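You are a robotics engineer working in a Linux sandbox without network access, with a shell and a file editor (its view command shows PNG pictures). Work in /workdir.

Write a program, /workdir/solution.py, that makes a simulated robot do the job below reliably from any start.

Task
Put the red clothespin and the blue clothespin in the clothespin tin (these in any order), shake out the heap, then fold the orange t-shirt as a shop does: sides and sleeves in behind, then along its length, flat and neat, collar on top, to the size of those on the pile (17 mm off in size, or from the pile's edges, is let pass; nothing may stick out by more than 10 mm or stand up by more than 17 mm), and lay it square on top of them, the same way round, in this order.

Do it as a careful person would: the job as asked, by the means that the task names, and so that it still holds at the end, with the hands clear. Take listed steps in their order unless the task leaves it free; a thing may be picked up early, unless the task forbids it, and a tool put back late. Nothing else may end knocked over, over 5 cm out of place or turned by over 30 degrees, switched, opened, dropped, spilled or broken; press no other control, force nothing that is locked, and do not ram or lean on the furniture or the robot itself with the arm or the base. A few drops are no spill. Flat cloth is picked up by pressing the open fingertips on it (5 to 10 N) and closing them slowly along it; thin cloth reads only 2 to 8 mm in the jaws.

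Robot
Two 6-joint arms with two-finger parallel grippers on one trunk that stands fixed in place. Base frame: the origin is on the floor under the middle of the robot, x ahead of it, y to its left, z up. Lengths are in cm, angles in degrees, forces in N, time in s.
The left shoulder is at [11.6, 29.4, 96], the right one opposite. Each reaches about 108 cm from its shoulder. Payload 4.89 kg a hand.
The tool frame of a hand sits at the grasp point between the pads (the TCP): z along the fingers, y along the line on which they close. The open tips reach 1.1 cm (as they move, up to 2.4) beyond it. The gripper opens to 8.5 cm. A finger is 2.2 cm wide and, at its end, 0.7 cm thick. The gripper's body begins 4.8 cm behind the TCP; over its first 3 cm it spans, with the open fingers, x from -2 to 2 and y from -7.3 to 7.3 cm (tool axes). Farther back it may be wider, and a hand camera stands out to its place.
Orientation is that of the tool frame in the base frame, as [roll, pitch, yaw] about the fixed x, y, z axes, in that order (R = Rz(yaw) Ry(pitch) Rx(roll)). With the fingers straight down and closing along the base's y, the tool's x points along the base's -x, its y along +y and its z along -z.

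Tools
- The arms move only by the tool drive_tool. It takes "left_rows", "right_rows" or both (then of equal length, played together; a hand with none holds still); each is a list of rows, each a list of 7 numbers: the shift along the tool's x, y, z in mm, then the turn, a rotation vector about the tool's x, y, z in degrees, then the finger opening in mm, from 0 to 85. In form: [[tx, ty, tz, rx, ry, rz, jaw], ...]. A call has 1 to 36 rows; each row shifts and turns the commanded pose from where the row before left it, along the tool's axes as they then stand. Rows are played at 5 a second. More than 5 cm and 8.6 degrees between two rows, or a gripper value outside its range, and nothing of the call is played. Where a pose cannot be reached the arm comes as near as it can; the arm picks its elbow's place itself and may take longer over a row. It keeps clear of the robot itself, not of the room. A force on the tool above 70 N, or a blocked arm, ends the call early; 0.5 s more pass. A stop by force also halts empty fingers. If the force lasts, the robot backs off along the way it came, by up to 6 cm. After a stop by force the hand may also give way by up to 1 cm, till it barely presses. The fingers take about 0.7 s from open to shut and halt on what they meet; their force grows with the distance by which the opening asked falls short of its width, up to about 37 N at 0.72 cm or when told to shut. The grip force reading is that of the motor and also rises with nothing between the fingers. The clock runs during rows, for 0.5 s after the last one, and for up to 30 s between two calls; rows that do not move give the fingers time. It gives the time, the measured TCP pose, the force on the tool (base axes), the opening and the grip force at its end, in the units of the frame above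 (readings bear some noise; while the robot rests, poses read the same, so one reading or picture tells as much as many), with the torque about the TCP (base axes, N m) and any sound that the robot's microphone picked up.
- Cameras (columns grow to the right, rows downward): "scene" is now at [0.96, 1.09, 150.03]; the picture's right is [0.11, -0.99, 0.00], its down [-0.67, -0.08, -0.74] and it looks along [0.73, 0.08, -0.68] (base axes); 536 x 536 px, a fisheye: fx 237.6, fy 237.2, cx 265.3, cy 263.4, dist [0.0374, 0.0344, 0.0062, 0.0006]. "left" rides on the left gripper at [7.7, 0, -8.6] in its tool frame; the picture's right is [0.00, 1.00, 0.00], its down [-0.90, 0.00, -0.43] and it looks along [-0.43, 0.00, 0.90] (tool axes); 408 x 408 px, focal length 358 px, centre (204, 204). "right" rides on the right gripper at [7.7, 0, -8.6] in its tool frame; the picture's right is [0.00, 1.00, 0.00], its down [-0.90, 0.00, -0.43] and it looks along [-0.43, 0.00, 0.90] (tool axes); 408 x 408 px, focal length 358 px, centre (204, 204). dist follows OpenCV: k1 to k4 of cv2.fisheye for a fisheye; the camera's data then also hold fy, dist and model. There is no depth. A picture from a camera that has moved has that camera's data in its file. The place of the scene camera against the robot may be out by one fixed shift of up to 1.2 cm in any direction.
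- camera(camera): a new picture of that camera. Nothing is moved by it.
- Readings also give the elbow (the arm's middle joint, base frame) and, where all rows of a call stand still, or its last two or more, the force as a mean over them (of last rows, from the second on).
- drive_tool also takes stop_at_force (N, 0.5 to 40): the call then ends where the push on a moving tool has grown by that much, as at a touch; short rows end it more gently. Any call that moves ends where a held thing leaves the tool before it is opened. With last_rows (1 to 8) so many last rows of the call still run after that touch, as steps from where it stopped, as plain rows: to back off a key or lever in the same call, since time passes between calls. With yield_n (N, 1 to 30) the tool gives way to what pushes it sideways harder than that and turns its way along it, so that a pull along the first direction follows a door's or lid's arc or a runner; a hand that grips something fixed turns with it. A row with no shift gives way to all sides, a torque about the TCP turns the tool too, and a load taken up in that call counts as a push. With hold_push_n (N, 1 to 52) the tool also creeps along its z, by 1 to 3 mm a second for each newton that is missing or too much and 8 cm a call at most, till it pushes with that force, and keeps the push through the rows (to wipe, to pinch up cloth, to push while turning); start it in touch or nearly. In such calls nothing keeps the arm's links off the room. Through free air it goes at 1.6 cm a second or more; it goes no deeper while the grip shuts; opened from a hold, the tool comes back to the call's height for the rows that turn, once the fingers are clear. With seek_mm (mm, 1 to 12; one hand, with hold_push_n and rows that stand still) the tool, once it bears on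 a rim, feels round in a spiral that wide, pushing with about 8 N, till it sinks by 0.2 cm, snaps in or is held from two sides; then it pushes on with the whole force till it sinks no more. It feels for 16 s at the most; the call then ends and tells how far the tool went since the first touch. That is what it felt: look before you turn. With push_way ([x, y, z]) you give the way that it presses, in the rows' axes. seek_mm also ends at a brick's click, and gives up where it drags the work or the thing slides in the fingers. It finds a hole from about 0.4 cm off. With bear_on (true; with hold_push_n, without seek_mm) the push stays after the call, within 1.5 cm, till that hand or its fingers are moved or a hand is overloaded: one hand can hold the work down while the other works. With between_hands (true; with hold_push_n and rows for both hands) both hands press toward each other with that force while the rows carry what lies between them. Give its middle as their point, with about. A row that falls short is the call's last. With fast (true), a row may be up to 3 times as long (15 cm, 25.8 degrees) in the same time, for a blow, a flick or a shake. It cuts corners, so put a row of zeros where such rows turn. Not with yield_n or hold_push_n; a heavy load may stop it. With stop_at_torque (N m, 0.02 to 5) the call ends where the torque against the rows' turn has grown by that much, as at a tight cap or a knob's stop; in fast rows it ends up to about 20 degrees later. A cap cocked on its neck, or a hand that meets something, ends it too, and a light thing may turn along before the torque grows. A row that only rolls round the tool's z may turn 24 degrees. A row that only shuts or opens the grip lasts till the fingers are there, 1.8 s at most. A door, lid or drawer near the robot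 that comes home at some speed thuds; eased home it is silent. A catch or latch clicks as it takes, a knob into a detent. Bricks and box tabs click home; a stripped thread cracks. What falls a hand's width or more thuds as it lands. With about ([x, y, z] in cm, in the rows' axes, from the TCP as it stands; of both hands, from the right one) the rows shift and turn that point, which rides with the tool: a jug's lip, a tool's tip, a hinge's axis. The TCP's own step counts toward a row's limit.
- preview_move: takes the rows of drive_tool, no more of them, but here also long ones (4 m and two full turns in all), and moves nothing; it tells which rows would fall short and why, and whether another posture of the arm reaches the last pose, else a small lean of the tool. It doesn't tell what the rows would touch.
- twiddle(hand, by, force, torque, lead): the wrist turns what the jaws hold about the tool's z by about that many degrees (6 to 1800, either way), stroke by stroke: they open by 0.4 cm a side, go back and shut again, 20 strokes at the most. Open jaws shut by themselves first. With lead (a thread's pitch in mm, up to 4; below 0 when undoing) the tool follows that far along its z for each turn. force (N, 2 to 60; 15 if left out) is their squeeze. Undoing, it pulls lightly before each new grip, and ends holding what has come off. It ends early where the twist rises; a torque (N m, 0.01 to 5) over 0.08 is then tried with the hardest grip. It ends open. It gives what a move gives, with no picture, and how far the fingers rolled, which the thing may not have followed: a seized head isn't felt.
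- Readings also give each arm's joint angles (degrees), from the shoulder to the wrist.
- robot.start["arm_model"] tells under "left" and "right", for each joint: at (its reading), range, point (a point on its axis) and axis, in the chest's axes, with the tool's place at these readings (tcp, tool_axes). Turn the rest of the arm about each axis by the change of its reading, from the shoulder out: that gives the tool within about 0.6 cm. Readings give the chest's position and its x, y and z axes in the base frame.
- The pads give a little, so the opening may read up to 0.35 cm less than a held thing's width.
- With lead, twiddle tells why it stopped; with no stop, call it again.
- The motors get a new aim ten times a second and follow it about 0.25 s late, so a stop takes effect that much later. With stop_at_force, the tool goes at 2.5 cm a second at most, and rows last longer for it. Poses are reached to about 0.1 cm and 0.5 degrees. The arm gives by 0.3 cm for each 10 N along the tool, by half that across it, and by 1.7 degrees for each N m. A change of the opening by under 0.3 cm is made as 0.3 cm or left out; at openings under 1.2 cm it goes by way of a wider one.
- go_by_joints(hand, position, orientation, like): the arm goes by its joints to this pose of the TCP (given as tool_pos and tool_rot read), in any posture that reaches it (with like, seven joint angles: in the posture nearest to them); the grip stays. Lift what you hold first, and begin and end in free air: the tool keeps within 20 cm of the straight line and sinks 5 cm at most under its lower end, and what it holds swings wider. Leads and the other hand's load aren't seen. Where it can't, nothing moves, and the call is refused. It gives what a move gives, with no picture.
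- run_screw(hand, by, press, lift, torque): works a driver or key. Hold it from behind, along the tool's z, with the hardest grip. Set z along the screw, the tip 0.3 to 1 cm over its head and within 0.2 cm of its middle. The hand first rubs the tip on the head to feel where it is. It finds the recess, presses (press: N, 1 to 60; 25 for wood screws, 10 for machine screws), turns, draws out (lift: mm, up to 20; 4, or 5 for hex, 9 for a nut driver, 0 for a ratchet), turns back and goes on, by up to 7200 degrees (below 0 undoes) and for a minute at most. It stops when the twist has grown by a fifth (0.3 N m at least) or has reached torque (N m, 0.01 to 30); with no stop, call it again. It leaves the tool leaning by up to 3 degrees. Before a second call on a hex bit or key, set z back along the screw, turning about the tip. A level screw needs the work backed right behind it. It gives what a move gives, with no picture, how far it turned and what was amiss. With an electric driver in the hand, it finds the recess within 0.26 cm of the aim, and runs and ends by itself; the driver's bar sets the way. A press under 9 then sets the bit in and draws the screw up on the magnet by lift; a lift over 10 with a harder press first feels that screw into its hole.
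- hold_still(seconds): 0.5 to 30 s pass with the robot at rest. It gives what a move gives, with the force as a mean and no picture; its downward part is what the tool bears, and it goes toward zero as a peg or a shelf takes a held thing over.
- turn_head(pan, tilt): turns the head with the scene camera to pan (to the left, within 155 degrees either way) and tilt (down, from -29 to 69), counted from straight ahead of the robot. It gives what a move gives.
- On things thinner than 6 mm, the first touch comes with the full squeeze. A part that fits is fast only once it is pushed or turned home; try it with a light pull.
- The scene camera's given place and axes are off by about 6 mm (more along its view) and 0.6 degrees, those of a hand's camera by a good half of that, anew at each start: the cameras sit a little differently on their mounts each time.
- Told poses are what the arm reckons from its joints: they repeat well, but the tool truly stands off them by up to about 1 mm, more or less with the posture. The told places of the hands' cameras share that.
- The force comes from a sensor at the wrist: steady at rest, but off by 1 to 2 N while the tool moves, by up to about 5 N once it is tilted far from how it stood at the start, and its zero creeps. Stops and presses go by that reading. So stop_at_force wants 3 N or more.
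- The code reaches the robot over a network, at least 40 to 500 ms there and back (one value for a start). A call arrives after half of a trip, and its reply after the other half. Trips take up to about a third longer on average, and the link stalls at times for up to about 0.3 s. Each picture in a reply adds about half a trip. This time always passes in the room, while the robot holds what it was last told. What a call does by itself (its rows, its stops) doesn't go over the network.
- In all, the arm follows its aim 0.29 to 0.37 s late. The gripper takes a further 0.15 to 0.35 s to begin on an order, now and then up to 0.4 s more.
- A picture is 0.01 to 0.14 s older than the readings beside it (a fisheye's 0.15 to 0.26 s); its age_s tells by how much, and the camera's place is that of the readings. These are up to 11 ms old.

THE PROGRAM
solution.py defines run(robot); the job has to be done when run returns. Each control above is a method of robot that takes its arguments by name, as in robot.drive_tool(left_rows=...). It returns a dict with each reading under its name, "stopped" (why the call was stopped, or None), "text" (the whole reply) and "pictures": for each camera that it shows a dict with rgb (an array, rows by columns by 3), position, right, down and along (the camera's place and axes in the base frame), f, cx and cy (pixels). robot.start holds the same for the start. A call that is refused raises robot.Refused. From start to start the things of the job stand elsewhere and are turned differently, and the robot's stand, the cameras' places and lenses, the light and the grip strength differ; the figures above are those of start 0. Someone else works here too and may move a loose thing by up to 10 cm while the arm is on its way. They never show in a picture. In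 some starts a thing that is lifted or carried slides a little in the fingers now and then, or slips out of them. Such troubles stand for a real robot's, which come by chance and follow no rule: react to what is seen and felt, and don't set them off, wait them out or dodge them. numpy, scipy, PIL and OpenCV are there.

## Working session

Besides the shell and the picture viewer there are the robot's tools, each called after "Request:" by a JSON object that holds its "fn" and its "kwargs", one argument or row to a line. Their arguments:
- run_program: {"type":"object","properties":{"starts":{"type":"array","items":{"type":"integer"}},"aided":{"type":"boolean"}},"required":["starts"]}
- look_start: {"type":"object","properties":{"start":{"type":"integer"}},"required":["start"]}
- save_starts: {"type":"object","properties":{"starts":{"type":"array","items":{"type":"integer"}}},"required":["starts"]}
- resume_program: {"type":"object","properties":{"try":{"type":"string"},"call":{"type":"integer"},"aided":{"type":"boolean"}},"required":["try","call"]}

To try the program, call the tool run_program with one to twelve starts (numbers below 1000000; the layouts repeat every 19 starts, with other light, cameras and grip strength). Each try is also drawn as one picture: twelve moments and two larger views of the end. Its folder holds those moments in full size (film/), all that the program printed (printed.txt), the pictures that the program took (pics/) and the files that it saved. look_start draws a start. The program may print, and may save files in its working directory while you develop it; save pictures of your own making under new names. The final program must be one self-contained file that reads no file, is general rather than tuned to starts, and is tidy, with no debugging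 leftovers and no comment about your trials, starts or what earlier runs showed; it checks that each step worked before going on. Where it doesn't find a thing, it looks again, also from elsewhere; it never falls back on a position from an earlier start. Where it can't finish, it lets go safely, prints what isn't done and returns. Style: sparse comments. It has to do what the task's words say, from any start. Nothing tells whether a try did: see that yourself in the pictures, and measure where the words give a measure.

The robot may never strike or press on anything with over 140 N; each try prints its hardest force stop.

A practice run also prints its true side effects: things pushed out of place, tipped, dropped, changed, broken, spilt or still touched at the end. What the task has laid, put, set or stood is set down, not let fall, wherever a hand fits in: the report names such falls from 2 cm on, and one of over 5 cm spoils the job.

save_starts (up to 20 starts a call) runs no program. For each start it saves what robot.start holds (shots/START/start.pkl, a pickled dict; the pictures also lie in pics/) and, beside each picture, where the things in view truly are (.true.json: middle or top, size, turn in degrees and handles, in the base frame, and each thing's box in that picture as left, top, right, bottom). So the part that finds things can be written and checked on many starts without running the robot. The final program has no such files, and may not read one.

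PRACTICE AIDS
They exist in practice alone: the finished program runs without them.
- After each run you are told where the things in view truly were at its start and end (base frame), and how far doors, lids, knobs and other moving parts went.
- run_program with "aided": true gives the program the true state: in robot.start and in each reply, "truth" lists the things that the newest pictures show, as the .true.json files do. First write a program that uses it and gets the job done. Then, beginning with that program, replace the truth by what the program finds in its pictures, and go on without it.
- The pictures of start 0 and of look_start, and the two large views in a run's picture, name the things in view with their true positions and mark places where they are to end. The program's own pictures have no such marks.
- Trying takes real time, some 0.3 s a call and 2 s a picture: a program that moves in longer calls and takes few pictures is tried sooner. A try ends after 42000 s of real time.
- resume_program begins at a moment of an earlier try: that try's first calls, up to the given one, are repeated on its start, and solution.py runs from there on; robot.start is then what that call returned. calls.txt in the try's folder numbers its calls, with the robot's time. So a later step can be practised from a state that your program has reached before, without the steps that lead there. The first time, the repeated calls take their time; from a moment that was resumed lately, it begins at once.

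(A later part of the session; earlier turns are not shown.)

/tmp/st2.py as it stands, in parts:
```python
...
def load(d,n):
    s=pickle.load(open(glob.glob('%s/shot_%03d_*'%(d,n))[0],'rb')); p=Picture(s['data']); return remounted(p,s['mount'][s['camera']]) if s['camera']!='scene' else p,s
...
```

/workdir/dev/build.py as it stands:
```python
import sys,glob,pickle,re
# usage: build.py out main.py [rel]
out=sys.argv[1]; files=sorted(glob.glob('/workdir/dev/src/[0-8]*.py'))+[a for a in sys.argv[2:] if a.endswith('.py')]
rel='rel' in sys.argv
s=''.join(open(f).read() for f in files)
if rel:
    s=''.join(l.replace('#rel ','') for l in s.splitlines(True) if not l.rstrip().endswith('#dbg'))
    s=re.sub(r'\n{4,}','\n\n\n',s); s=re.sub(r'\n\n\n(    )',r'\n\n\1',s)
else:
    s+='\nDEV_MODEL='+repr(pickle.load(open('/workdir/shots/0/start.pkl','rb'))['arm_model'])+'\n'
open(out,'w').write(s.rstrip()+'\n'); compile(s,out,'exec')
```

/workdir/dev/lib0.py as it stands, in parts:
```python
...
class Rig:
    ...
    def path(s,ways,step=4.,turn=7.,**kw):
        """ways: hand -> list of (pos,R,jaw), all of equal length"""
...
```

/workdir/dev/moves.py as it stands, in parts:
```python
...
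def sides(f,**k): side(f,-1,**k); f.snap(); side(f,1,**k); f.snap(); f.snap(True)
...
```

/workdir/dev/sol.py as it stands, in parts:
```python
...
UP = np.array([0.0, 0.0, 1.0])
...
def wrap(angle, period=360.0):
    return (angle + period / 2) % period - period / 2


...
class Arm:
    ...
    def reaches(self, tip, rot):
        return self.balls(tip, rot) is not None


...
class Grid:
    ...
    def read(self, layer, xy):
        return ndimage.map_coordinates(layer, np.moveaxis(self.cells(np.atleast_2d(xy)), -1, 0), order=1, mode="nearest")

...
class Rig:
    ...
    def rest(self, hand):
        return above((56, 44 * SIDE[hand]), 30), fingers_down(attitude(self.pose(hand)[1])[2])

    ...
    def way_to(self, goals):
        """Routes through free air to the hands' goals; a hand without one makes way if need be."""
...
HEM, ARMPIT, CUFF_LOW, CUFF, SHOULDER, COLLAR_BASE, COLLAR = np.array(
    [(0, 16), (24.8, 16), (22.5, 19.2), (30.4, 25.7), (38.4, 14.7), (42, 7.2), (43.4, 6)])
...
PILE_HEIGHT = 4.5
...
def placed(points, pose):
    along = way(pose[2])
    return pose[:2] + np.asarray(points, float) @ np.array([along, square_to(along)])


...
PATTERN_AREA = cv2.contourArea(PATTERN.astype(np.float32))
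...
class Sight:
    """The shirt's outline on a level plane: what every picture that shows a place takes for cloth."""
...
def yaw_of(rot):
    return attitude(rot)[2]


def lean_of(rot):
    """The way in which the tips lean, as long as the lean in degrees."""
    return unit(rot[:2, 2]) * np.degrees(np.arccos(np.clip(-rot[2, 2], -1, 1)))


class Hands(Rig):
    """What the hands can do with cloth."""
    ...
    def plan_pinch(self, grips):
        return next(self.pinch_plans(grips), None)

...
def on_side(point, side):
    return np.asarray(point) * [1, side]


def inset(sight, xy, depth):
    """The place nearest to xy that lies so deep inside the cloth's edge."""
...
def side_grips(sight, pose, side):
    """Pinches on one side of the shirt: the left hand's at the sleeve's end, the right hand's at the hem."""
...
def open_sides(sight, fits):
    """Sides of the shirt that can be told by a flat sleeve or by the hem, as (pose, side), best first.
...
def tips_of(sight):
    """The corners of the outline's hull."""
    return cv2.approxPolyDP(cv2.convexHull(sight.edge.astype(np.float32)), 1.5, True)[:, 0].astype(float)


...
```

```bash
cd /workdir/runs; for d in 009_* 010_* 011_*; do [ -f $d/log.txt ] && echo "$d: $(grep -E '^SIGHT .* (line|spread|side|smooth|fold -1)$|^SPAN|^LAID|Taking hold|CROSSED' $d/log.txt | sed -E 's/^SIGHT ([0-9]+) ([0-9]+) (True|False) (.*)/|\1:\4(\2)/; s/^SPAN ([0-9]+).*/s\1/; s/^LAID (True|False) .* (True|False)/up=\1/; s/Taking hold anew: (.{22}).*/FAIL/' | tr '\n' ' ')"; done
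```

```text
009_start10: 
009_start11: 
009_start12: |40:line(261) |42:line(454) |44:spread(552) s44 |46:side(792) CROSSED 113 s32 up=False |49:spread(1057) FAIL |51:spread(474) s42 |53:side(806) FAIL |55:side(617) s24 up=False |58:side(1249) CROSSED -141 s29 up=False |61:spread(955) s30 
009_start13: |28:line(259) |30:line(394) |32:spread(494) s44 |34:side(839) CROSSED 111 FAIL |36:spread(652) s50 |38:side(927) s31 up=True |41:side(1355) s31 up=False |44:fold -1(1351) |56:line(677) |60:line(431) |64:spread(476) s40 |70:side(907) s34 up=False 
009_start14: |24:line(256) |26:line(489) |28:spread(421) s45 |30:side(934) CROSSED 112 s29 up=False |33:side(1305) s33 up=True |36:side(1380) s34 up=False |39:side(1371) s32 up=False |42:fold -1(1309) |54:line(631) |58:line(637) |62:spread(614) s44 |68:spread(835) s48 |74:side(832) s32 up=False 
009_start15: |30:line(274) |32:line(416) |34:spread(450) s40 |36:side(947) CROSSED 108 s38 up=False |39:spread(1001) s44 |41:spread(595) s34 |43:spread(1091) s45 |45:side(887) s33 up=False |48:side(1296) s32 up=False |51:side(1249) s33 up=False |54:side(1284) s32 up=True |57:side(1267) s33 up=False 
009_start16: |24:line(269) |26:line(489) |28:spread(570) s49 |30:spread(749) s39 |32:line(661) |34:spread(426) s45 |36:spread(477) s35 |38:side(1096) s32 up=True |41:side(1351) s33 up=False |44:side(1361) s29 up=False |47:side(1314) s34 up=True 
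009_start17: |24:line(264) |26:line(397) |28:spread(565) s39 |30:side(807) CROSSED 175 s34 up=True |33:side(1296) s34 up=False |36:fold -1(1385) |44:side(988) s34 up=True |47:side(1373) s33 up=False |50:fold -1(1400) 
009_start18: 
009_start7: |24:line(262) |26:line(453) |28:spread(597) s46 |30:side(979) CROSSED 114 s32 up=False |33:side(1313) s33 up=True |36:side(1349) s34 up=False |39:side(1353) s34 up=True |42:side(1299) s33 up=False |45:side(1299) s34 up=True |48:spread(1252) s49 |50:side(854) s33 up=True |53:side(1385) s32 up=False 
009_start8: |24:line(270) |26:line(385) |28:spread(429) s46 |30:side(860) CROSSED 116 s33 up=False |33:spread(1014) s36 |35:side(963) s33 up=False |38:fold -1(1330) 
009_start9: |24:line(243) |26:line(469) |28:spread(447) s45 |30:side(833) CROSSED 116 s28 up=False |33:side(1280) s34 up=True |36:side(1320) s30 up=False |39:side(1210) s35 up=True |42:side(1152) s32 up=False |45:side(1204) s35 up=True |48:spread(1178) s47 |50:side(824) s33 up=True |53:side(1357) s31 up=False 
010_start19: |24:line(269) |26:line(408) |28:spread(584) s49 |30:side(735) s32 up=True |33:side(1306) s32 up=False |36:fold -1(1366) 
010_start20: |24:line(265) |26:line(460) |28:spread(542) s47 |30:side(782) CROSSED -165 s32 up=True |33:side(1363) s33 up=False |36:fold -1(1409) 
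010_start21: |24:line(237) |26:line(634) |28:spread(431) s37 |30:spread(620) s43 |32:spread(803) s39 |34:line(904) |36:spread(549) s49 |38:side(969) CROSSED 116 s34 up=True |41:side(1200) s35 up=False |44:smooth(1207) |46:smooth(1234) |48:smooth(1246) |50:side(1247) s33 up=False |53:smooth(1279) |55:fold -1(1293) 
010_start22: |24:line(274) |26:line(448) |28:spread(514) s48 |30:spread(890) s47 |32:side(1070) CROSSED -109 s30 up=True |35:side(1104) s32 up=False |38:fold -1(1396) 
010_start23: |24:line(265) |26:line(397) |28:spread(408) s48 |30:side(816) CROSSED 122 s31 up=False |33:smooth(1066) |35:smooth(1130) |37:side(1130) s29 up=False |40:fold -1(1363) 
010_start24: |24:line(267) |26:line(326) |28:spread(525) s45 |30:side(701) s31 up=False |33:smooth(1158) |35:smooth(1245) |37:fold -1(1312) 
010_start25: |24:line(277) |26:line(559) |28:spread(437) s42 |30:spread(615) s35 |32:side(665) s40 |34:line(794) |36:spread(571) s45 |38:side(1053) CROSSED -106 s34 up=True |41:side(1368) s32 up=False |44:fold -1(1439) 
010_start26: |24:line(271) |26:line(473) |28:spread(534) s45 |30:side(676) CROSSED 136 s34 up=False |33:smooth(1291) |35:smooth(1305) |37:side(1312) s33 up=False |40:side(1272) s33 up=False |43:side(1358) s33 up=True |46:side(1322) s32 up=False |49:fold -1(1388) 
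010_start27: |24:line(273) |26:line(468) |28:spread(442) s49 |30:side(846) CROSSED 114 s34 up=False |33:smooth(1207) |35:smooth(1183) |37:smooth(1233) |39:smooth(1262) |41:side(1273) s33 up=True |44:side(1348) s35 up=False |47:fold -1(1325) 
010_start28: |28:line(271) |30:line(392) |32:spread(475) s50 |34:side(956) CROSSED 117 s32 up=False |37:smooth(1273) |39:smooth(1380) |41:fold -1(1404) 
010_start29: |28:line(263) |30:line(407) |32:spread(504) FAIL |34:spread(620) s50 |36:side(810) s33 up=True |39:side(1262) s33 up=False |42:smooth(1271) |44:smooth(1278) |46:smooth(1303) |48:side(1307) s32 up=False |51:smooth(1245) |53:smooth(1276) |55:smooth(1287) |57:fold -1(1282) 
010_start30: |24:line(285) |26:line(440) |28:spread(539) s43 |30:side(938) CROSSED 115 s37 up=False |33:side(1149) s30 up=True |36:side(1276) s33 up=False |39:fold -1(1431) 
011_start31: |28:line(246) |30:line(507) |32:spread(457) s41 |34:spread(545) s40 |36:side(787) CROSSED 176 FAIL |38:spread(505) s42 |40:spread(734) s49 |42:line(531) |44:spread(647) s48 
011_start32: |24:line(252) |26:line(459) |28:spread(522) s44 |30:side(869) s31 up=True |33:side(1358) s32 up=False |36:fold -1(1384) 
011_start33: |28:line(263) |30:line(378) |32:spread(499) s44 |34:side(651) CROSSED 130 s33 up=False |37:side(1238) s34 up=True |40:side(1236) s32 up=False |43:fold -1(1366) 
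011_start34: |24:line(263) |26:line(352) |28:spread(485) s42 |30:side(897) CROSSED 106 s33 up=False |33:side(1025) s29 up=False |36:side(1116) s29 up=False |39:side(1154) s41 |41:side(1109) s32 up=False |44:smooth(1228) |46:smooth(1250) |48:smooth(1183) 
011_start35: |24:line(260) |26:line(361) |28:spread(463) s44 |30:side(791) CROSSED 178 FAIL |32:line(353) |34:spread(599) s49 |36:spread(755) s42 |38:line(507) 
011_start36: |24:line(274) |26:line(379) |28:spread(468) s43 |30:side(1017) CROSSED -108 s31 up=False |33:fold -1(1399) 
011_start37: |24:line(260) |26:line(401) |28:spread(485) s47 |30:side(918) CROSSED 112 s31 up=False |33:smooth(1178) |35:side(1196) s31 up=False |38:smooth(1230) |40:smooth(1253) |42:fold -1(1247) 
011_start38: |24:line(233) |26:line(522) |28:spread(523) s46 |30:side(720) CROSSED 116 s28 up=False |33:side(950) s29 up=False |36:side(974) s26 up=False |39:side(1362) s33 up=True |42:side(1344) s33 up=False |45:smooth(1311) |47:smooth(1341) |49:fold -1(1357) 
011_start39: |28:line(278) |30:line(519) |32:spread(479) s42 |34:spread(593) s36 |36:side(1012) CROSSED 141 s37 up=True |39:side(1221) s34 up=False |42:fold -1(1431) 
011_start40: |24:line(280) |26:line(433) |28:spread(489) s39 |30:side(853) CROSSED 111 s37 up=False |33:spread(980) s39 |35:side(964) s33 up=False |38:fold -1(1308) 
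011_start41: |24:line(257) |26:line(470) |28:spread(421) s43 |30:spread(735) s46 |32:side(989) s30 up=False |35:side(1021) s26 up=False |38:side(1309) s32 up=True |41:side(1311) s33 up=False |44:fold -1(1418) 
011_start42: |24:line(253) |26:line(454) |28:spread(478) s41 |30:side(679) s32 up=True |33:side(1283) s32 up=False |36:fold -1(1359) 
```

```bash
cd /workdir; python3 dev/build.py dev/sol.py; cat > /tmp/ds.py <<'EOF'
import sys; sys.path.insert(0,'/tmp'); from ang import *
import os
out=[]
for d in sorted(os.listdir('/workdir/runs')):
    if d[:3] not in ('008','009','010','011','012','013'): continue
    if not os.path.exists(f'/workdir/runs/{d}/log.txt'): continue
    log=open(f'/workdir/runs/{d}/log.txt').read().split('\n')
    prev=None; span=None
    for l in log:
        m=re.match(r'SIGHT (\d+) (\d+) \w+ (line|spread|side|smooth|fold -1)$',l)
        if m:
            n=int(m[1])
            try:
                p=pic(d,n-1); T=p.truth.get('orange t-shirt')
            except Exception as e: T=None
            if T: out.append(dict(d=d,n=n,move=m[3],prev=prev,span=span,corners=np.array(T['own_corners'])[:,:2],neck=np.array(T['neck'])[:2]))
            prev=m[3]; span=None
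        m=re.match(r'SPAN (\S+)',l)
        if m: span=float(m[1])
        if l.startswith('Taking hold'): prev='failed'
pickle.dump(out,open('/tmp/ds.pkl','wb')); print(len(out), sum(o['prev']=='spread' for o in out))
EOF
python3 /tmp/ds.py
cat > /tmp/ev.py <<'EOF'
import sys; sys.path.insert(0,'/tmp'); from ang import *
import io
D=pickle.load(open('/tmp/ds.pkl','rb'))
names=['hemA','hemB','cufA','cufB','neck']
res=[]
for o in D:
    if o['prev']!='spread' or not o['span']: continue
    s=Sight([pic(o['d'],o['n']-2),pic(o['d'],o['n']-1)])
    fits=s.fits() if s.area>.4*PATTERN_AREA else []
    del s.rgb
    res.append((o,s,fits))
pickle.dump(res,open('/tmp/spreads.pkl','wb'))
EOF
time python3 /tmp/ev.py; ls -la /tmp/spreads.pkl
```

```text
371 72
-rw-r--r-- 1 agent agent 167271738 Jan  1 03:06 /tmp/spreads.pkl
real	0m16.285s
user	0m15.887s
sys	0m0.908s
```

```bash
cd /workdir; cat > /tmp/ev2.py <<'EOF'
import sys; sys.path.insert(0,'/tmp'); from ang import *
import io
R=pickle.load(open('/tmp/spreads.pkl','rb'))
names=['hA','hB','cA','cB','nk']
def who(o,xy):
    P=np.vstack([o['corners'],o['neck']]); d=np.linalg.norm(P-xy,axis=1); i=np.argmin(d[:4])
    return '%s%.0f'%(names[i],d[i]) if d[i]<5 or d[4]>d[i] else 'nk%.0f'%d[4]
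for o,s,fits in R:
    held=[np.array([63,10+k*o['span']/2]) for k in (1,-1)]
    with contextlib.redirect_stdout(io.StringIO()) as f: sides=open_sides(s,fits)
    t='%s:%d A%.0f s%.0f held %s '%(o['d'][1:3]+o['d'][9:],o['n'],s.area,o['span'],[who(o,h) for h in held])
    for pose,side in sides[:2]:
        g=side_grips(s,pose,side); hem=placed([HEM,on_side(HEM,-1)],pose)
        t+=' | side %s %s hdg %.0f hemx %s'%(who(o,g['left'][0]),who(o,g['right'][0]),wrap(pose[2]),hem[:,0].round())
    if not sides:
        tips=tips_of(s)
        t+=' tips '+' '.join('%s(%.0f,%.0f a%.0f)'%(who(o,p),*p,np.sum(np.linalg.norm(s.points-p,axis=1)<7)*.04) for p in tips)
    print(t.replace("'",""))
EOF
python3 /tmp/ev2.py
```

```text
081:17 A1351 s35 held [nk9, hB6]  | side cB1 hA2 hdg 95 hemx [60. 92.] | side cA8 hB2 hdg 95 hemx [60. 92.]
0810:9 A740 s44 held [hA4, nk1]  tips hA2(61,31 a37) hA12(60,18 a73) nk4(62,-15 a37) cA1(82,-6 a43) hB5(82,18 a43)
0810:14 A745 s46 held [hA3, cA4]  tips hA1(66,34 a46) hA7(60,30 a59) cA1(61,-16 a18) nk1(77,-1 a72) cB1(84,22 a43)
0811:13 A548 s48 held [hA11, nk3]  tips nk4(62,-15 a36) cA7(70,-9 a69) cB1(80,6 a42) hA10(62,33 a23) nk13(59,1 a74) nk4(60,-12 a52)
085:17 A1250 s33 held [cA11, hB5]  | side cB1 hA3 hdg 98 hemx [64. 96.] | side cA7 hB3 hdg 98 hemx [64. 96.]
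086:11 A498 s45 held [nk0, hA2]  tips nk3(61,34 a31) nk5(59,29 a57) hA2(60,-11 a38) hA2(62,-12 a32) hB9(70,-2 a60) cB2(76,11 a48) cA2(76,21 a49)
086:14 A478 s40 held [nk2, hA8]  tips hA1(72,-11 a44) cB0(77,7 a55) nk6(69,25 a67) nk4(61,32 a23) hA9(62,-9 a45)
087:9 A493 s47 held [nk6, hA13]  tips nk10(60,35 a39) nk9(58,30 a61) hA12(61,-11 a20) cB8(75,10 a53) cA2(73,25 a58)
088:16 A659 s36 held [cB1, cA12]  tips hB3(79,-8 a47) hA5(87,9 a47) cB2(62,29 a33) cA15(60,-4 a55) cA7(69,-9 a72)
089:9 A715 s45 held [hA8, cA9]  tips hA1(72,32 a58) hA8(62,33 a38) cA1(57,-6 a45) cA9(65,-7 a71) nk6(76,-3 a56) hB4(83,10 a57) cB1(82,25 a44)
089:21 A1268 s33 held [cA9, hB3]  | side cB2 hA2 hdg 94 hemx [60. 92.] | side cA7 hB2 hdg 94 hemx [60. 92.]
0912:46 A792 s45 held [hA5, cA1]  | side cB2 hA6 hdg -48 hemx [61. 37.]
0912:53 A806 s43 held [nk3, hB3]  | side cB2 hA3 hdg 117 hemx [58. 87.] | side cA16 hB2 hdg 117 hemx [58. 87.]
0913:34 A839 s44 held [hA6, cA1]  | side cB2 hA7 hdg -43 hemx [60. 38.]
0913:38 A927 s50 held [cB1, hB2]  | side cA2 hB4 hdg 43 hemx [40. 62.]
0913:70 A907 s40 held [nk5, hB8]  | side cB2 hA2 hdg 92 hemx [50. 82.]
0914:30 A934 s45 held [hA3, cA1]  | side cB2 hA4 hdg -43 hemx [62. 40.] | side cA1 hB14 hdg -31 hemx [58. 41.]
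0914:68 A835 s45 held [cB7, hB5]  tips cB10(66,34 a66) cB4(59,31 a55) hB6(61,-9 a49) hB4(63,-11 a39) cA1(86,6 a49) nk4(80,27 a62) nk4(74,32 a62)
0914:74 A832 s48 held [nk2, hB5]  | side cB2 hA3 hdg 116 hemx [60. 88.] | side cA19 hB1 hdg 116 hemx [60. 88.]
0915:36 A947 s41 held [hA9, cA2]  | side cB2 hA8 hdg -50 hemx [67. 43.] | side cB2 hA8 hdg -44 hemx [65. 42.]
0915:41 A595 s44 held [nk5, hB4]  tips nk4(64,33 a32) nk7(62,25 a72) hB3(64,-14 a35) hA11(77,-8 a44) cA2(82,9 a46) cB1(80,21 a53)
0915:43 A1091 s35 held [cB1, hA1]  tips cA2(99,2 a43) cA11(95,14 a71) nk5(88,23 a65) nk5(80,27 a63) cB2(62,28 a40) hA5(60,-5 a65) hA3(63,-10 a54) hB3(78,-9 a71)
0915:45 A887 s45 held [nk3, hB4]  | side cB2 hA2 hdg 115 hemx [60. 89.] | side hB16 hB1 hdg 115 hemx [60. 89.]
0916:30 A749 s49 held [hA4, cA6]  tips hA4(63,34 a35) hA6(60,31 a39) cA7(62,-14 a46) cA6(65,-16 a44) nk10(81,-2 a71) cB1(88,13 a46)
0916:32 A661 s39 held [hA3, nk8]  tips cA6(85,-10 a65) cA2(88,-3 a52) hA3(64,30 a26) hA5(62,30 a24) nk9(62,-11 a50) nk7(77,-13 a65)
0916:36 A477 s46 held [cA2, cB1]  tips cB1(63,-15 a37) hA7(71,-9 a59) hB3(72,-1 a74) cA2(65,34 a32) cA9(59,26 a74) nk6(56,14 a62)
0916:38 A1096 s36 held [cA1, hB3]  | side cA1 hB3 hdg 79 hemx [59. 90.]
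0917:30 A807 s40 held [hA5, nk2]  | side cA2 hB3 hdg -101 hemx [83. 52.]
097:30 A979 s46 held [hA4, cA2]  | side cB2 hA3 hdg -45 hemx [63. 41.] | side cA2 hB16 hdg -36 hemx [61. 42.]
097:50 A854 s50 held [nk4, hA2]  | side cA2 hB4 hdg 117 hemx [59. 87.] | side nk3 cB18 hdg 34 hemx [44. 62.]
098:30 A860 s46 held [hA4, cA2]  | side cB2 hA5 hdg -46 hemx [62. 39.]
098:35 A963 s36 held [nk4, hB10]  | side cB1 hA2 hdg 125 hemx [67. 93.] | side cA14 hB1 hdg 125 hemx [67. 93.]
099:30 A833 s45 held [hA5, cA1]  | side cB2 hA3 hdg -46 hemx [61. 38.]
099:50 A824 s47 held [nk5, hA1]  | side cA2 hB4 hdg 111 hemx [56. 85.] | side nk3 cB19 hdg 40 hemx [46. 66.]
1019:30 A735 s50 held [cB3, hB2]  | side cA1 hB2 hdg 44 hemx [35. 57.]
1020:30 A782 s47 held [hA2, nk8]  | side cA1 hB2 hdg -127 hemx [89. 63.]
1021:30 A620 s38 held [hA3, nk9]  tips nk9(65,-11 a40) nk6(77,-7 a67) cA4(82,-3 a53) hB9(79,16 a52) hB6(72,28 a59) hA6(65,31 a51) hA2(60,26 a53) nk10(61,-6 a64)
1021:32 A803 s43 held [hA11, nk6]  tips hA12(62,31 a34) hB18(60,11 a74) nk7(63,-13 a40) cA4(75,-9 a59) cB0(87,6 a45) cB11(84,16 a47) hA2(75,27 a59)
1021:34 A904 s39 held [hA1, nk7]  tips hB9(75,28 a68) hA2(63,30 a56) hA4(59,27 a54) nk13(60,-3 a74) nk8(62,-11 a47) cA5(79,-12 a58) cA2(84,-8 a48) hB4(85,22 a45)
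1021:38 A969 s49 held [hB1, cB4]  | side cA2 hB1 hdg -48 hemx [65. 41.]
1022:30 A890 s49 held [hA1, cA3]  tips hA3(63,36 a29) cA0(60,-12 a39) nk3(80,-5 a64) nk4(84,1 a67) cB1(89,22 a43)
1022:32 A1070 s48 held [cB1, cA2]  | side cB2 hA2 hdg -179 hemx [93. 92.] | side cA3 hB2 hdg -179 hemx [93. 92.]
1023:30 A816 s49 held [hA2, cA2]  | side cB2 hA2 hdg -42 hemx [57. 36.] | side cA1 cA9 hdg -22 hemx [50. 38.]
1024:30 A701 s46 held [cA4, hA1]  | side cB2 hA3 hdg 54 hemx [36. 62.]
1025:30 A615 s43 held [hA3, nk4]  tips hA3(63,31 a40) hA5(60,24 a72) nk6(62,-13 a33) cA1(79,-2 a55) cB0(80,8 a47) hB7(79,19 a50) hB3(72,26 a67)
1025:32 A665 s35 held [hB3, cA0]  | side hA2 nk3 hdg 83 hemx [42. 74.]
1025:38 A1053 s46 held [cB1, cA0]  | side cB1 hA2 hdg 180 hemx [92. 92.] | side cA2 hB2 hdg 180 hemx [92. 92.]
1026:30 A676 s46 held [hA3, cA7]  | side cB2 hA2 hdg -64 hemx [64. 36.]
1027:30 A846 s49 held [hA6, cA2]  | side cB2 hA2 hdg -42 hemx [60. 38.]
1028:34 A956 s50 held [hA1, cA2]  | side cB2 hA2 hdg -42 hemx [60. 39.] | side cA2 hB12 hdg -30 hemx [56. 40.]
1029:36 A810 s50 held [cB4, hB2]  | side cA2 hB2 hdg 44 hemx [37. 59.]
1030:30 A938 s44 held [hA4, cA2]  | side cB1 hA5 hdg -54 hemx [69. 43.] | side cA1 hB14 hdg -36 hemx [63. 44.]
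1131:34 A545 s41 held [hA6, cA5]  tips cA7(64,-12 a47) nk12(76,-3 a72) cB1(81,8 a43) hA7(62,32 a36) hA6(60,28 a48) cA1(58,-8 a42)
1131:36 A787 s40 held [hA4, nk11]  | side nk9 hA11 hdg -39 hemx [66. 46.]
1131:40 A734 s43 held [cA5, hA9]  tips hA2(73,-14 a54) cB1(83,-6 a51) hB4(84,6 a57) cA1(67,33 a41) cA6(62,31 a51) hA11(62,-10 a57)
1131:42 A531 s50 held [cA3, hA1]  tips cA0(65,36 a29) cA6(62,32 a48) hA10(61,-3 a70) hA2(63,-15 a23) cB1(76,-4 a45) hB0(79,6 a49) nk5(75,19 a60)
1132:30 A869 s45 held [cB2, hB3]  | side cA1 hB3 hdg 44 hemx [39. 62.]
1133:34 A651 s45 held [hA3, cA6]  | side cB2 hA3 hdg -57 hemx [62. 35.]
1134:30 A897 s42 held [hA5, cA4]  | side cB2 hA4 hdg -48 hemx [64. 40.] | side cA2 hB10 hdg -37 hemx [61. 42.]
1135:30 A791 s45 held [hA5, nk4]  | side nk3 hB21 hdg -43 hemx [68. 46.]
1135:36 A755 s50 held [cA6, hA2]  tips hA1(62,-15 a20) cB0(86,1 a48) nk4(80,23 a60) cA3(65,36 a47) cA7(62,34 a48)
1135:38 A507 s42 held [nk2, hA3]  tips cA7(81,31 a45) nk1(66,32 a60) nk4(62,30 a50) hA7(61,-8 a37) hA1(63,-13 a19) cA5(81,22 a68)
1136:30 A1017 s44 held [cA4, cB1]  | side cB2 hA2 hdg -179 hemx [92. 91.] | side cA1 hB3 hdg -179 hemx [92. 91.]
1137:30 A918 s48 held [hA4, cA2]  | side cB2 hA4 hdg -42 hemx [61. 40.] | side cA2 hB14 hdg -29 hemx [57. 41.]
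1138:30 A720 s46 held [hA6, cA2]  | side cB1 hA5 hdg -49 hemx [59. 35.]
1139:34 A593 s43 held [hA4, nk9]  tips hA6(62,32 a40) hA4(60,29 a50) cA10(61,-10 a49) nk10(63,-13 a38) nk5(74,-2 a68) hB8(81,14 a48) hA7(70,28 a73)
1139:36 A1012 s37 held [hA3, cB9]  | side cA2 hB6 hdg -74 hemx [77. 47.]
1140:30 A853 s40 held [hB7, cA3]  | side cB2 hB6 hdg -44 hemx [62. 40.] | side cB1 hB6 hdg -38 hemx [60. 40.]
1140:35 A964 s40 held [nk4, hB11]  | side cB2 hA2 hdg 127 hemx [68. 94.]
1141:30 A735 s43 held [hA8, cA2]  tips hA3(68,35 a47) hA8(63,31 a61) cA7(60,-5 a54) cA1(62,-13 a26) nk5(80,2 a64) cB5(86,17 a72) cB1(86,24 a45)
1141:32 A989 s46 held [cB2, cA1]  | side cB1 hA3 hdg 179 hemx [91. 91.] | side cA2 hB3 hdg 179 hemx [91. 91.]
1142:30 A679 s42 held [cB4, hB2]  | side cA1 hB2 hdg 51 hemx [34. 59.] | side cB4 hA12 hdg 24 hemx [37. 50.]
```

```bash
cd /workdir/runs; grep -v "drive\|jaws" 011_start38/log.txt | tail -32 | cut -c1-260; grep -n "PILE" 011_start38/log.txt | cut -c1-100; ls 011_start38 | tail -30 | tr '\n' ' '
```

```text
  shot 68 right ([[85.9, 24.0, 79.8], [82.4, 23.7, 79.1], [85.9, 20.6, 75.4], [78.0, 19.7, 75.1]], [81.9, 28.7, 74.2], 0.26, 80.5)
  shot 69 left ([[86.3, 24.6, 79.5], [82.4, 24.4, 78.7], [86.0, 20.7, 75.5], [78.0, 19.7, 75.1]], [81.9, 28.7, 74.2], 0.25, 80.3)
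  shot 70 right ([[86.3, 24.6, 79.5], [82.4, 24.4, 78.7], [86.0, 20.7, 75.5], [78.0, 19.7, 75.1]], [81.9, 28.7, 74.2], 0.25, 80.3)
LAY {'left': [([89.5, 12.0, 78.0], [6.0, 23.0], -173), ([85.9, 16.3, 91.9], [-6.0, -0.0], -160), ([89.8, 6.0, 102.5], [11.0, -29.0], -139), ([92.8, -4.5, 102.5], [32.0, -28.0], -114), ([94.8, -14.1, 102.5], [49.0, -17.0], -93), ([94.8, -14.1, 98.1], [49.0, -17
  shot 71 scene ([[93.3, -15.4, 83.6], [93.1, -20.5, 81.6], [94.9, -16.2, 90.6], [95.5, -24.6, 90.9]], [94.7, -19.8, 82.7], 0.09, 103.9)
  shot 72 left ([[94.1, -15.5, 83.6], [93.6, -20.7, 81.6], [95.3, -16.2, 90.6], [95.8, -24.7, 90.9]], [95.7, -20.0, 82.7], 0.1, 103.9)
  shot 73 right ([[93.7, -15.5, 83.6], [93.2, -20.7, 81.6], [95.1, -16.2, 90.6], [95.6, -24.6, 90.9]], [95.0, -19.9, 82.7], 0.09, 103.9)
  shot 74 scene ([[90.9, -15.4, 80.4], [91.7, -21.9, 79.6], [84.9, -13.6, 80.4], [83.5, -22.7, 81.1]], [92.2, -19.7, 79.4], 0.27, 82.2)
  shot 75 left ([[90.9, -15.4, 80.4], [91.7, -21.9, 79.6], [84.9, -13.6, 80.4], [83.5, -22.7, 81.1]], [92.2, -19.7, 79.4], 0.27, 82.2)
  shot 76 right ([[90.9, -15.4, 80.4], [91.7, -21.9, 79.6], [84.9, -13.6, 80.4], [83.5, -22.7, 81.1]], [92.2, -19.7, 79.4], 0.27, 82.2)
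  shot 77 right ([[91.0, -15.4, 80.3], [91.8, -21.9, 79.5], [85.0, -13.6, 80.4], [83.6, -22.8, 81.1]], [92.2, -19.8, 79.4], 0.27, 82.2)
  shot 78 right ([[91.0, -15.4, 80.3], [91.8, -21.9, 79.5], [85.0, -13.6, 80.4], [83.6, -22.8, 81.1]], [92.2, -19.8, 79.4], 0.27, 82.2)
SIGHT 79 345 True stack 21.0 x 17.9
HUMP 4865 [2.1 2.7 3.  3.  3. ]
STACK [21.  17.9] [22.8 19.1] [-0.4 -0.3] 3.8 [[-0.1, -1.6], [1.1, -0.4], [-1.9, -0.2], [-0.8, 1.0]] out 0.2 hump 0.5 {'name': 'orange t-shirt', 'centre': [81.5, -17.0, 80.3], 'corners': [[90.3, -28.0, 79.7], [92.7, -10.0, 80.8], [72.6, -7.7, 81.0], [70.4, -23
REPORT the t-shirt is not folded to size
  shot 79 right ([[91.0, -15.4, 80.2], [91.7, -21.9, 79.5], [85.0, -13.6, 80.2], [83.7, -22.8, 80.8]], [92.3, -19.8, 79.2], 0.27, 82.2)
  shot 80 right ([[91.0, -15.4, 80.2], [91.7, -21.9, 79.5], [85.0, -13.6, 80.2], [83.7, -22.8, 80.8]], [92.3, -19.8, 79.2], 0.27, 82.2)
SIGHT 81 353 True stack 21.2 x 18.0
HUMP 5077 [2.1 2.6 2.7 2.7 2.9]
STACK [21.2 18. ] [22.8 19.1] [-0.4 -0.3] 3.6 [[-0.1, -1.5], [1.0, -0.4], [-1.8, -0.2], [-0.7, 0.9]] out 0.1 hump 0.4 {'name': 'orange t-shirt', 'centre': [81.5, -17.0, 80.3], 'corners': [[90.3, -28.2, 79.7], [92.7, -10.0, 80.8], [72.6, -7.7, 81.0], [70.5, -23
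REPORT the t-shirt is not folded to size
  shot 81 left ([[91.0, -15.4, 80.2], [91.7, -21.9, 79.5], [85.0, -13.6, 80.2], [83.7, -22.8, 80.8]], [92.3, -19.8, 79.2], 0.27, 82.2)
  shot 82 right ([[91.0, -15.4, 80.2], [91.7, -21.9, 79.5], [85.0, -13.6, 80.2], [83.7, -22.8, 80.8]], [92.3, -19.8, 79.2], 0.27, 82.2)
SIGHT 83 346 True 
  shot 83 right ([[91.0, -15.4, 80.2], [91.7, -21.9, 79.5], [85.0, -13.6, 80.2], [83.7, -22.8, 80.8]], [92.3, -19.8, 79.2], 0.27, 82.2)
  shot 84 right ([[91.0, -15.4, 80.2], [91.7, -21.9, 79.5], [85.0, -13.6, 80.2], [83.7, -22.8, 80.8]], [92.3, -19.8, 79.2], 0.27, 82.2)
  shot 85 right ([[91.0, -15.4, 80.2], [91.7, -21.9, 79.5], [85.0, -13.6, 80.2], [83.7, -22.8, 80.8]], [92.3, -19.8, 79.2], 0.27, 82.2)
  shot 86 right ([[91.0, -15.4, 80.2], [91.7, -21.9, 79.5], [85.0, -13.6, 80.2], [83.7, -22.8, 80.8]], [92.3, -19.8, 79.2], 0.27, 82.2)
  shot 87 right ([[91.0, -15.4, 80.2], [91.7, -21.9, 79.5], [85.0, -13.6, 80.2], [83.7, -22.8, 80.8]], [92.3, -19.8, 79.2], 0.27, 82.2)
  shot 88 right ([[91.0, -15.4, 80.2], [91.7, -21.9, 79.5], [85.0, -13.6, 80.2], [83.7, -22.8, 80.8]], [92.3, -19.8, 79.2], 0.27, 82.2)
Not done: folding the t-shirt onto the pile (the pile is not in view)
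69:PILE [ 83.18 -34.52] -14.8 22.1 18.4 {'name': 'folded blue t-shirt', 'centre': [83.2, -34.7, 77.9
394:PILE [ 83.21 -34.58] -14.5 22.2 18.4 {'name': 'folded blue t-shirt', 'centre': [83.2, -34.7, 77.
404:PILE [ 82.01 -17.1 ] -12.2 22.2 18.4 {'name': 'folded blue t-shirt', 'centre': [82.0, -17.2, 77.
shot_077_right.pkl shot_078_right.pkl shot_079_right.pkl shot_080_right.pkl shot_081_left.pkl shot_082_right.pkl shot_083_right.pkl shot_084_right.pkl shot_085_right.pkl shot_086_right.pkl shot_087_right.pkl shot_088_right.pkl solution.py top_024.png top_026.png top_028.png top_030.png top_033.png top_036.png top_039.png top_042.png top_045.png top_047.png top_049.png top_053.png top_057.png top_065.png top_079.png top_081.png top_083.png 
```

```bash
cd /workdir/dev; cat src/05_calib.py src/10_pins.py
```

```text
def table_matches(first, second):
    """Pixels of the same spots of the table's grain in two pictures."""
    grid = Grid(cell=0.1)
    maps, bare = [], np.ones(grid.shape, bool)
    for picture in (first, second):
        rgb, seen = grid.view(picture)
        red, blue, _ = tints(cv2.blur(rgb, (5, 5)))
        if not seen.any():
            return np.zeros((2, 0, 2))
        bare &= seen & morph(np.hypot(red - np.median(red[seen]), blue - np.median(blue[seen])) < 0.1, cv2.MORPH_CLOSE, 4)
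        logs = np.log(rgb.mean(-1) + 4)
        maps.append(blurred(logs, 1.2) - blurred(logs, 6))
    half, search = 20, 18
    usable = ndimage.minimum_filter(bare, 2 * half + 17, mode="constant")
    spots = []
    for r, c in np.argwhere(usable[::15, ::15]) * 15:
        far = half + search
        window = maps[1][max(r - far, 0):r + far + 1, max(c - far, 0):c + far + 1]
        if window.shape != (2 * far + 1,) * 2:
            continue
        score = cv2.matchTemplate(window, maps[0][r - half:r + half + 1, c - half:c + half + 1], cv2.TM_CCOEFF_NORMED)
        i, j = np.unravel_index(score.argmax(), score.shape)
        if score[i, j] > 0.7 and 0 < i < 2 * search and 0 < j < 2 * search:
            fine = [(a - b) / (2 * (a + b - 2 * top) - 1e-9) for a, top, b in (score[i - 1:i + 2, j], score[i, j - 1:j + 2])]
            moved = np.array([r + i - search, c + j - search]) + fine
            spots.append((first.project(above(grid.place((r, c)))), second.project(above(grid.place(moved)))))
    return np.array(spots).reshape(-1, 2, 2).swapaxes(0, 1)


def mount_error(pictures):
    """How a hand camera sits on its mount, from pictures of the table taken at several poses."""
    pairs = [(a, b, *table_matches(a, b)) for a, b in itertools.combinations(pictures, 2)]
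    usual = np.array([0.35, 0.35, 0.5, 0.006, 0.006, 0.006])

    def misses(error):
        apart = [remounted(a, error).on_plane(here) - remounted(b, error).on_plane(there) for a, b, here, there in pairs]
        return np.r_[np.vstack(apart).ravel() / 0.04, error / usual]

    fit = optimize.least_squares(misses, np.zeros(6), x_scale=usual, loss="soft_l1")
    print("calib", [len(p[2]) for p in pairs], (fit.x / usual).round(2), np.median(np.abs(fit.fun)) * 0.04)  #dbg
    return fit.x


def calibrate(rig):
    pictures = {h: [] for h in HANDS}
    for x, height, yaw in ((72, 26, 0), (68, 14, -75), (68, 14, 75), (68, 7, 0)):
        rig.travel({h: (above((x, 8 + 20 * SIDE[h]), height), fingers_down(yaw), 85) for h in HANDS})
        for hand in HANDS:
            pictures[hand].append(rig.look(hand))
    rig.mount = {h: mount_error(pictures[h]) for h in HANDS}


PINS = ("blue", "red")
PIN_HEIGHT = 1.5
TIN_RADIUS, TIN_HEIGHT, TIN_FLOOR = 5.5, 5.0, 0.4


def pin_patches(picture, colour, height):
    """Places on the table of each patch of the clothespin's colour that is wholly in view, with its area."""
    grid = Grid(cell=0.1 if picture.place[2] < TABLE_Z + 30 else 0.15)
    rgb, seen = grid.view(picture, height + 0.6 * PIN_HEIGHT)
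    red, blue, _ = tints(blurred(rgb, 1))
    mask = (red > 0.45) & (blue > -0.12 - 0.3 * red) if colour == "red" else (blue > 0.14) & (blue - red > 0.25)
    rim = morph(~seen, cv2.MORPH_DILATE, 2)
    patches = blobs(morph(mask & seen, cv2.MORPH_CLOSE, 0.5 / grid.cell), 2.5 / grid.cell ** 2)
    return [(grid.xy[patch], patch.sum() * grid.cell ** 2) for patch in patches if not (patch & rim).any()]


def find_pin(picture, colour, tin):
    """Middle and heading of the clothespin outside the tin, or None."""
    for points, area in pin_patches(picture, colour, 0):
        middle, sides, _ = cv2.minAreaRect(points.astype(np.float32))
        if area > 5 and 5.5 < max(sides) < 9.5 and min(sides) < 3.6 and np.linalg.norm(middle - tin) > TIN_RADIUS:
            along, mean = np.linalg.eigh(np.cov(points.T))[1][:, 1], points.mean(0)
            return mean + along * ((middle - mean) @ along), heading(along)
    return None


def pins_in(picture, tin):
    """The middles of the clothespins that lie in the tin."""
    middles = [(colour, points.mean(0)) for colour in PINS for points, _ in pin_patches(picture, colour, TIN_FLOOR)]
    return {colour: middle for colour, middle in middles if np.linalg.norm(middle - tin) < TIN_RADIUS - 1}


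def find_tin(picture):
    """Middle of the tin, from the fit of its outline, or None."""
    grid = Grid(cell=0.4)
    red, blue, light = tints(blurred(picture.rgb.astype(np.float32), 1))
    ground, seen = grid.view(picture)
    ground_red = tints(ground)[0][seen]
    if ground_red.size < 200:
        return None
    green = np.percentile(ground_red, 20)
    grey = (red > green + 0.16) & (red < green + 0.45) & (blue > -0.5) & (blue < 0.15)
    bare = (red < green + 0.16) & (blue < 0.1)
    vote = (grey.astype(np.float32) - bare) * picture.clear
    ring = np.array([way(a) for a in range(0, 360, 10)])

    def outline(middle, radius):
        points = [above(middle + radius * r, z) for r in ring for z in (0.3, TIN_HEIGHT)]
        hull = cv2.convexHull(np.round(picture.project(points) * 8).astype(np.int32))
        return cv2.fillConvexPoly(np.zeros_like(picture.clear), hull, 1, shift=3) > 0

    def score(middle):
        inside = outline(middle, TIN_RADIUS)
        return vote[inside].sum() - 0.5 * vote[outline(middle, TIN_RADIUS + 0.6) & ~inside].sum()

    u, v = np.moveaxis(picture.project(np.dstack([grid.xy, np.full(grid.shape, TABLE_Z + TIN_HEIGHT)])).astype(np.float32), -1, 0)
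    level = cv2.remap(vote, u, v, cv2.INTER_LINEAR)
    outer = disc(1.45 * TIN_RADIUS / grid.cell).astype(np.float32)
    inner = disc(TIN_RADIUS / grid.cell).astype(np.float32)
    inner = np.pad(inner, (len(outer) - len(inner)) // 2)
    match = cv2.filter2D(level, -1, inner / inner.sum() - (outer - inner) / (outer - inner).sum(), borderType=cv2.BORDER_REPLICATE)
    if match.max() < 0.6:
        return None
    middle = grid.place(np.unravel_index(match.argmax(), match.shape))
    for stride in (1.0, 1.0, 0.5, 0.5, 0.25, 0.12):
        middle = max((middle + stride * np.array([i, j]) for i in (0, -1, 1) for j in (0, -1, 1)), key=score)
    inside = outline(middle, TIN_RADIUS) & (picture.clear > 0)
    return middle if bare[inside].mean() < 0.12 else None


def search(rig, finder, name, hands=HANDS):
    """Looks over the table from one place after another until the finder sees its thing."""
    for hand in hands:
        for x, y, height in ((68, 38, 26), (80, 42, 28), (66, 22, 26), (62, 50, 24), (82, 20, 30)):
            rig.travel({hand: (above((x, y * SIDE[hand]), height), fingers_down(), 85)})
            found = finder(rig.look(hand))
            if found is not None:
                return found
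    raise Trouble(f"the {name} is not in view")


def look_into_tin(rig):
    """The tin's middle and the clothespins that lie in it, seen from close above."""
    for _ in range(3):
        tin = search(rig, find_tin, "clothespin tin")
        hand = "left" if tin[1] > 0 else "right"
        rig.travel({hand: (above(tin, 17), fingers_down(-90 * SIDE[hand]), 85)})
        picture = rig.look(hand)
        tin = find_tin(picture)
        if tin is not None:
            return tin, pins_in(picture, tin)
    raise Trouble("the clothespin tin is not where it seemed")


def pick_pin(rig, hand, colour, tin):
    """Takes the clothespin by its sides, unless it is gone; gives the pose of that grip."""
    pin, around = search(rig, lambda picture: find_pin(picture, colour, tin), colour + " clothespin"), -90 * SIDE[hand]
    for _ in range(3):
        xy, rot = pin[0], fingers_down(around + wrap(pin[1] - around, 180))
        rig.travel({hand: (above(xy, 9), rot, 32)})
        pin = find_pin(rig.look(hand), colour, tin)
        if pin is None:
            return None
        if np.linalg.norm(pin[0] - xy) < 1.5:
            break
    xy, rot = pin[0], fingers_down(attitude(rot)[2] + wrap(pin[1] - attitude(rot)[2], 180))
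    rig.go(hand, above(xy, 5.5), rot)
    if not rig.go(hand, above(xy, 0.35), step=0.5, stop_at_force=8):
        rig.set_jaws([hand], [0, 0])
    rig.go(hand, above(xy, TIN_HEIGHT + 2.5))
    return xy, rot


def put_pin_back(rig, hand, xy, rot):
    rig.move({hand: [(above(xy, 10), rot), (above(xy, 4),)]})
    rig.go(hand, above(xy, 0.4), step=0.4, stop_at_force=4)
    rig.set_jaws([hand], [32])


def set_pin_down(rig, hand, tin, others):
    """Sets the held clothespin down on the tin's floor, beside what lies there; tries anew where it meets the rim."""
    rot = fingers_down(-90 * SIDE[hand])
    beside = np.array([-1.25 if others and np.mean(others, 0)[0] > tin[0] else 1.25, 0])
    for aside in (0, 1, -1, 1.8, -1.8):
        for height in (13, 24):
            rig.go(hand, above(tin + beside, height), rot)
            seen = find_tin(rig.look(hand))
            if seen is not None:
                tin = seen
                break
        place = tin + beside + (0, aside)
        rig.move({hand: [(above(place, 9),), (above(place, TIN_HEIGHT + 1),)]})
        if not rig.holds(hand):
            break
        rig.go(hand, above(place, TIN_FLOOR + 0.4), step=0.4, stop_at_force=4)
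        if rig.tip(hand)[2] < TABLE_Z + TIN_HEIGHT - 1.6:
            rig.set_jaws([hand], [10 * rig.width(hand) + 10])
            break
    rig.go(hand, above(rig.tip(hand), 10), step=2.5)


def stow_pins(rig):
    for _ in range(9):
        tin, inside = look_into_tin(rig)
        print("TIN", tin, inside)  #dbg
        missing = [colour for colour in PINS if colour not in inside]
        if not missing:
            return
        hand = "left" if tin[1] > 0 else "right"
        origin = pick_pin(rig, hand, missing[0], tin)
        if rig.holds(hand):
            set_pin_down(rig, hand, tin, list(inside.values()))
        if rig.holds(hand):
            put_pin_back(rig, hand, *origin)
    raise Trouble(f"the {missing[0]} clothespin is not in the tin")
```

```bash
cd /workdir; cat /tmp/pt.py | head -30; cat > /tmp/rc.py <<'EOF'
import sys,pickle; sys.path.insert(0,'/workdir/dev')
from sol import *
class R: start=pickle.load(open('/workdir/shots/0/start.pkl','rb'))
h=Hands(R)
for pile in ([82,-17.1,-12.2],[84.5,-19,14],[84.5,-19,-20],[76,-17,0]):
    pile=np.array(pile)
    for uv in ((4,2),(4,6),(0,5),(-4,5),(-7,6)):
        p=h.plan_pinch({'left':(placed(uv,pile),pile[2]+90)})
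        print(pile,uv,p and (lean_of(p['left'][1]).round(),round(yaw_of(p['left'][1])),h.arms['left'].reaches(p['left'][0]+12*UP,p['left'][1])))
EOF
python3 /tmp/rc.py
```

```text
import sys,pickle,io,contextlib,time; sys.path.insert(0,'/workdir/dev')
from sol import *
from multiprocessing import Pool
class R: start=pickle.load(open('/workdir/shots/0/start.pkl','rb'))
h=Hands(R); V.update(eval(sys.argv[1]) if sys.argv[1:] else {})
def one(c):
    o=io.StringIO(); t=time.time(); pk,pl=np.array([c[0],c[1],c[2]]),np.array([c[4],-17,c[5]])
    with contextlib.redirect_stdout(o):
        try:
            p,pitch=plan_take(h,pk,22.7,c[3],pl); tr=h.tracks(laying_route(p,pk,22.7,pl,pitch),4,8.3,p)
            print(np.round([gap(h.arms['left'].balls(*a[:2]),h.arms['right'].balls(*b[:2])) for a,b in zip(tr['left'],tr['right'])][:9],1))
        except Trouble: print('FAIL')
    return c,o.getvalue().strip().replace('\n',';')[-110:],round(time.time()-t,1)
C=[(x,y,a,w,px,pa) for x in(81,83,85.5) for y,a,w in((12.5,88,18.5),(9,92,17),(11,96,16)) for px,pa in((82.5,-19),(77,5),(82.5,20))]
for r in Pool(2).map(one,C): print(*r)
[ 82.  -17.1 -12.2] (4, 2) (array([23., -5.]), -12, True)
[ 82.  -17.1 -12.2] (4, 6) (array([23., -5.]), -12, True)
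[ 82.  -17.1 -12.2] (0, 5) (array([16., -3.]), -12, True)
[ 82.  -17.1 -12.2] (-4, 5) (array([0., 0.]), -12, False)
[ 82.  -17.1 -12.2] (-7, 6) (array([0., 0.]), -12, True)
[ 84.5 -19.   14. ] (4, 2) (array([32., -1.]), -1, True)
[ 84.5 -19.   14. ] (4, 6) (array([23.,  6.]), 14, False)
[ 84.5 -19.   14. ] (0, 5) (array([23.,  6.]), 14, True)
[ 84.5 -19.   14. ] (-4, 5) (array([16.,  4.]), 14, True)
[ 84.5 -19.   14. ] (-7, 6) (array([0., 0.]), 14, False)
[ 84.5 -19.  -20. ] (4, 2) (array([ 30., -11.]), -20, True)
[ 84.5 -19.  -20. ] (4, 6) (array([ 30., -11.]), -20, True)
[ 84.5 -19.  -20. ] (0, 5) (array([23., -8.]), -20, True)
[ 84.5 -19.  -20. ] (-4, 5) (array([15., -5.]), -20, True)
[ 84.5 -19.  -20. ] (-7, 6) (array([0., 0.]), -20, False)
[ 76 -17   0] (4, 2) (array([8., 0.]), 0, False)
[ 76 -17   0] (4, 6) (array([0., 0.]), 0, False)
[ 76 -17   0] (0, 5) (array([0., 0.]), 0, True)
[ 76 -17   0] (-4, 5) (array([0., 0.]), 0, True)
[ 76 -17   0] (-7, 6) (array([0., 0.]), 0, True)
```

```bash
cd /workdir; cat > /tmp/rc2.py <<'EOF'
import sys; sys.path.insert(0,'/tmp'); from ang import *
class R: start=pickle.load(open('/workdir/shots/0/start.pkl','rb'))
h=Hands(R); d='011_start38'
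now=pickle.load(open(f'/workdir/runs/{d}/shot_082_right.pkl','rb'))['now']; h.now=now; print(now['chest position'])
pile=np.array([82.01,-17.1,-12.2]); s=Sight([pic(d,81),pic(d,82)],PILE_HEIGHT)
xy=inset(s,placed((4,2),pile),3); p=h.plan_pinch({'left':(xy,pile[2]+90)}); print(xy,p and lean_of(p['left'][1]))
tip,rot=p['left']; print([h.arms['left'].reaches(tip+z*UP,rot) for z in (7,9,12,14)])
try: h.way_to({"left": (tip + 12 * UP, rot, 40), "right": h.rest("right")}); print('way ok')
except Trouble as e: print(e)
EOF
python3 /tmp/rc2.py
```

```text
[0.01, -0.01, 95.98]
[ 89.  -17.8] [31.27730862 -6.76239349]
[True, True, False, False]
no clear way for the arms
```

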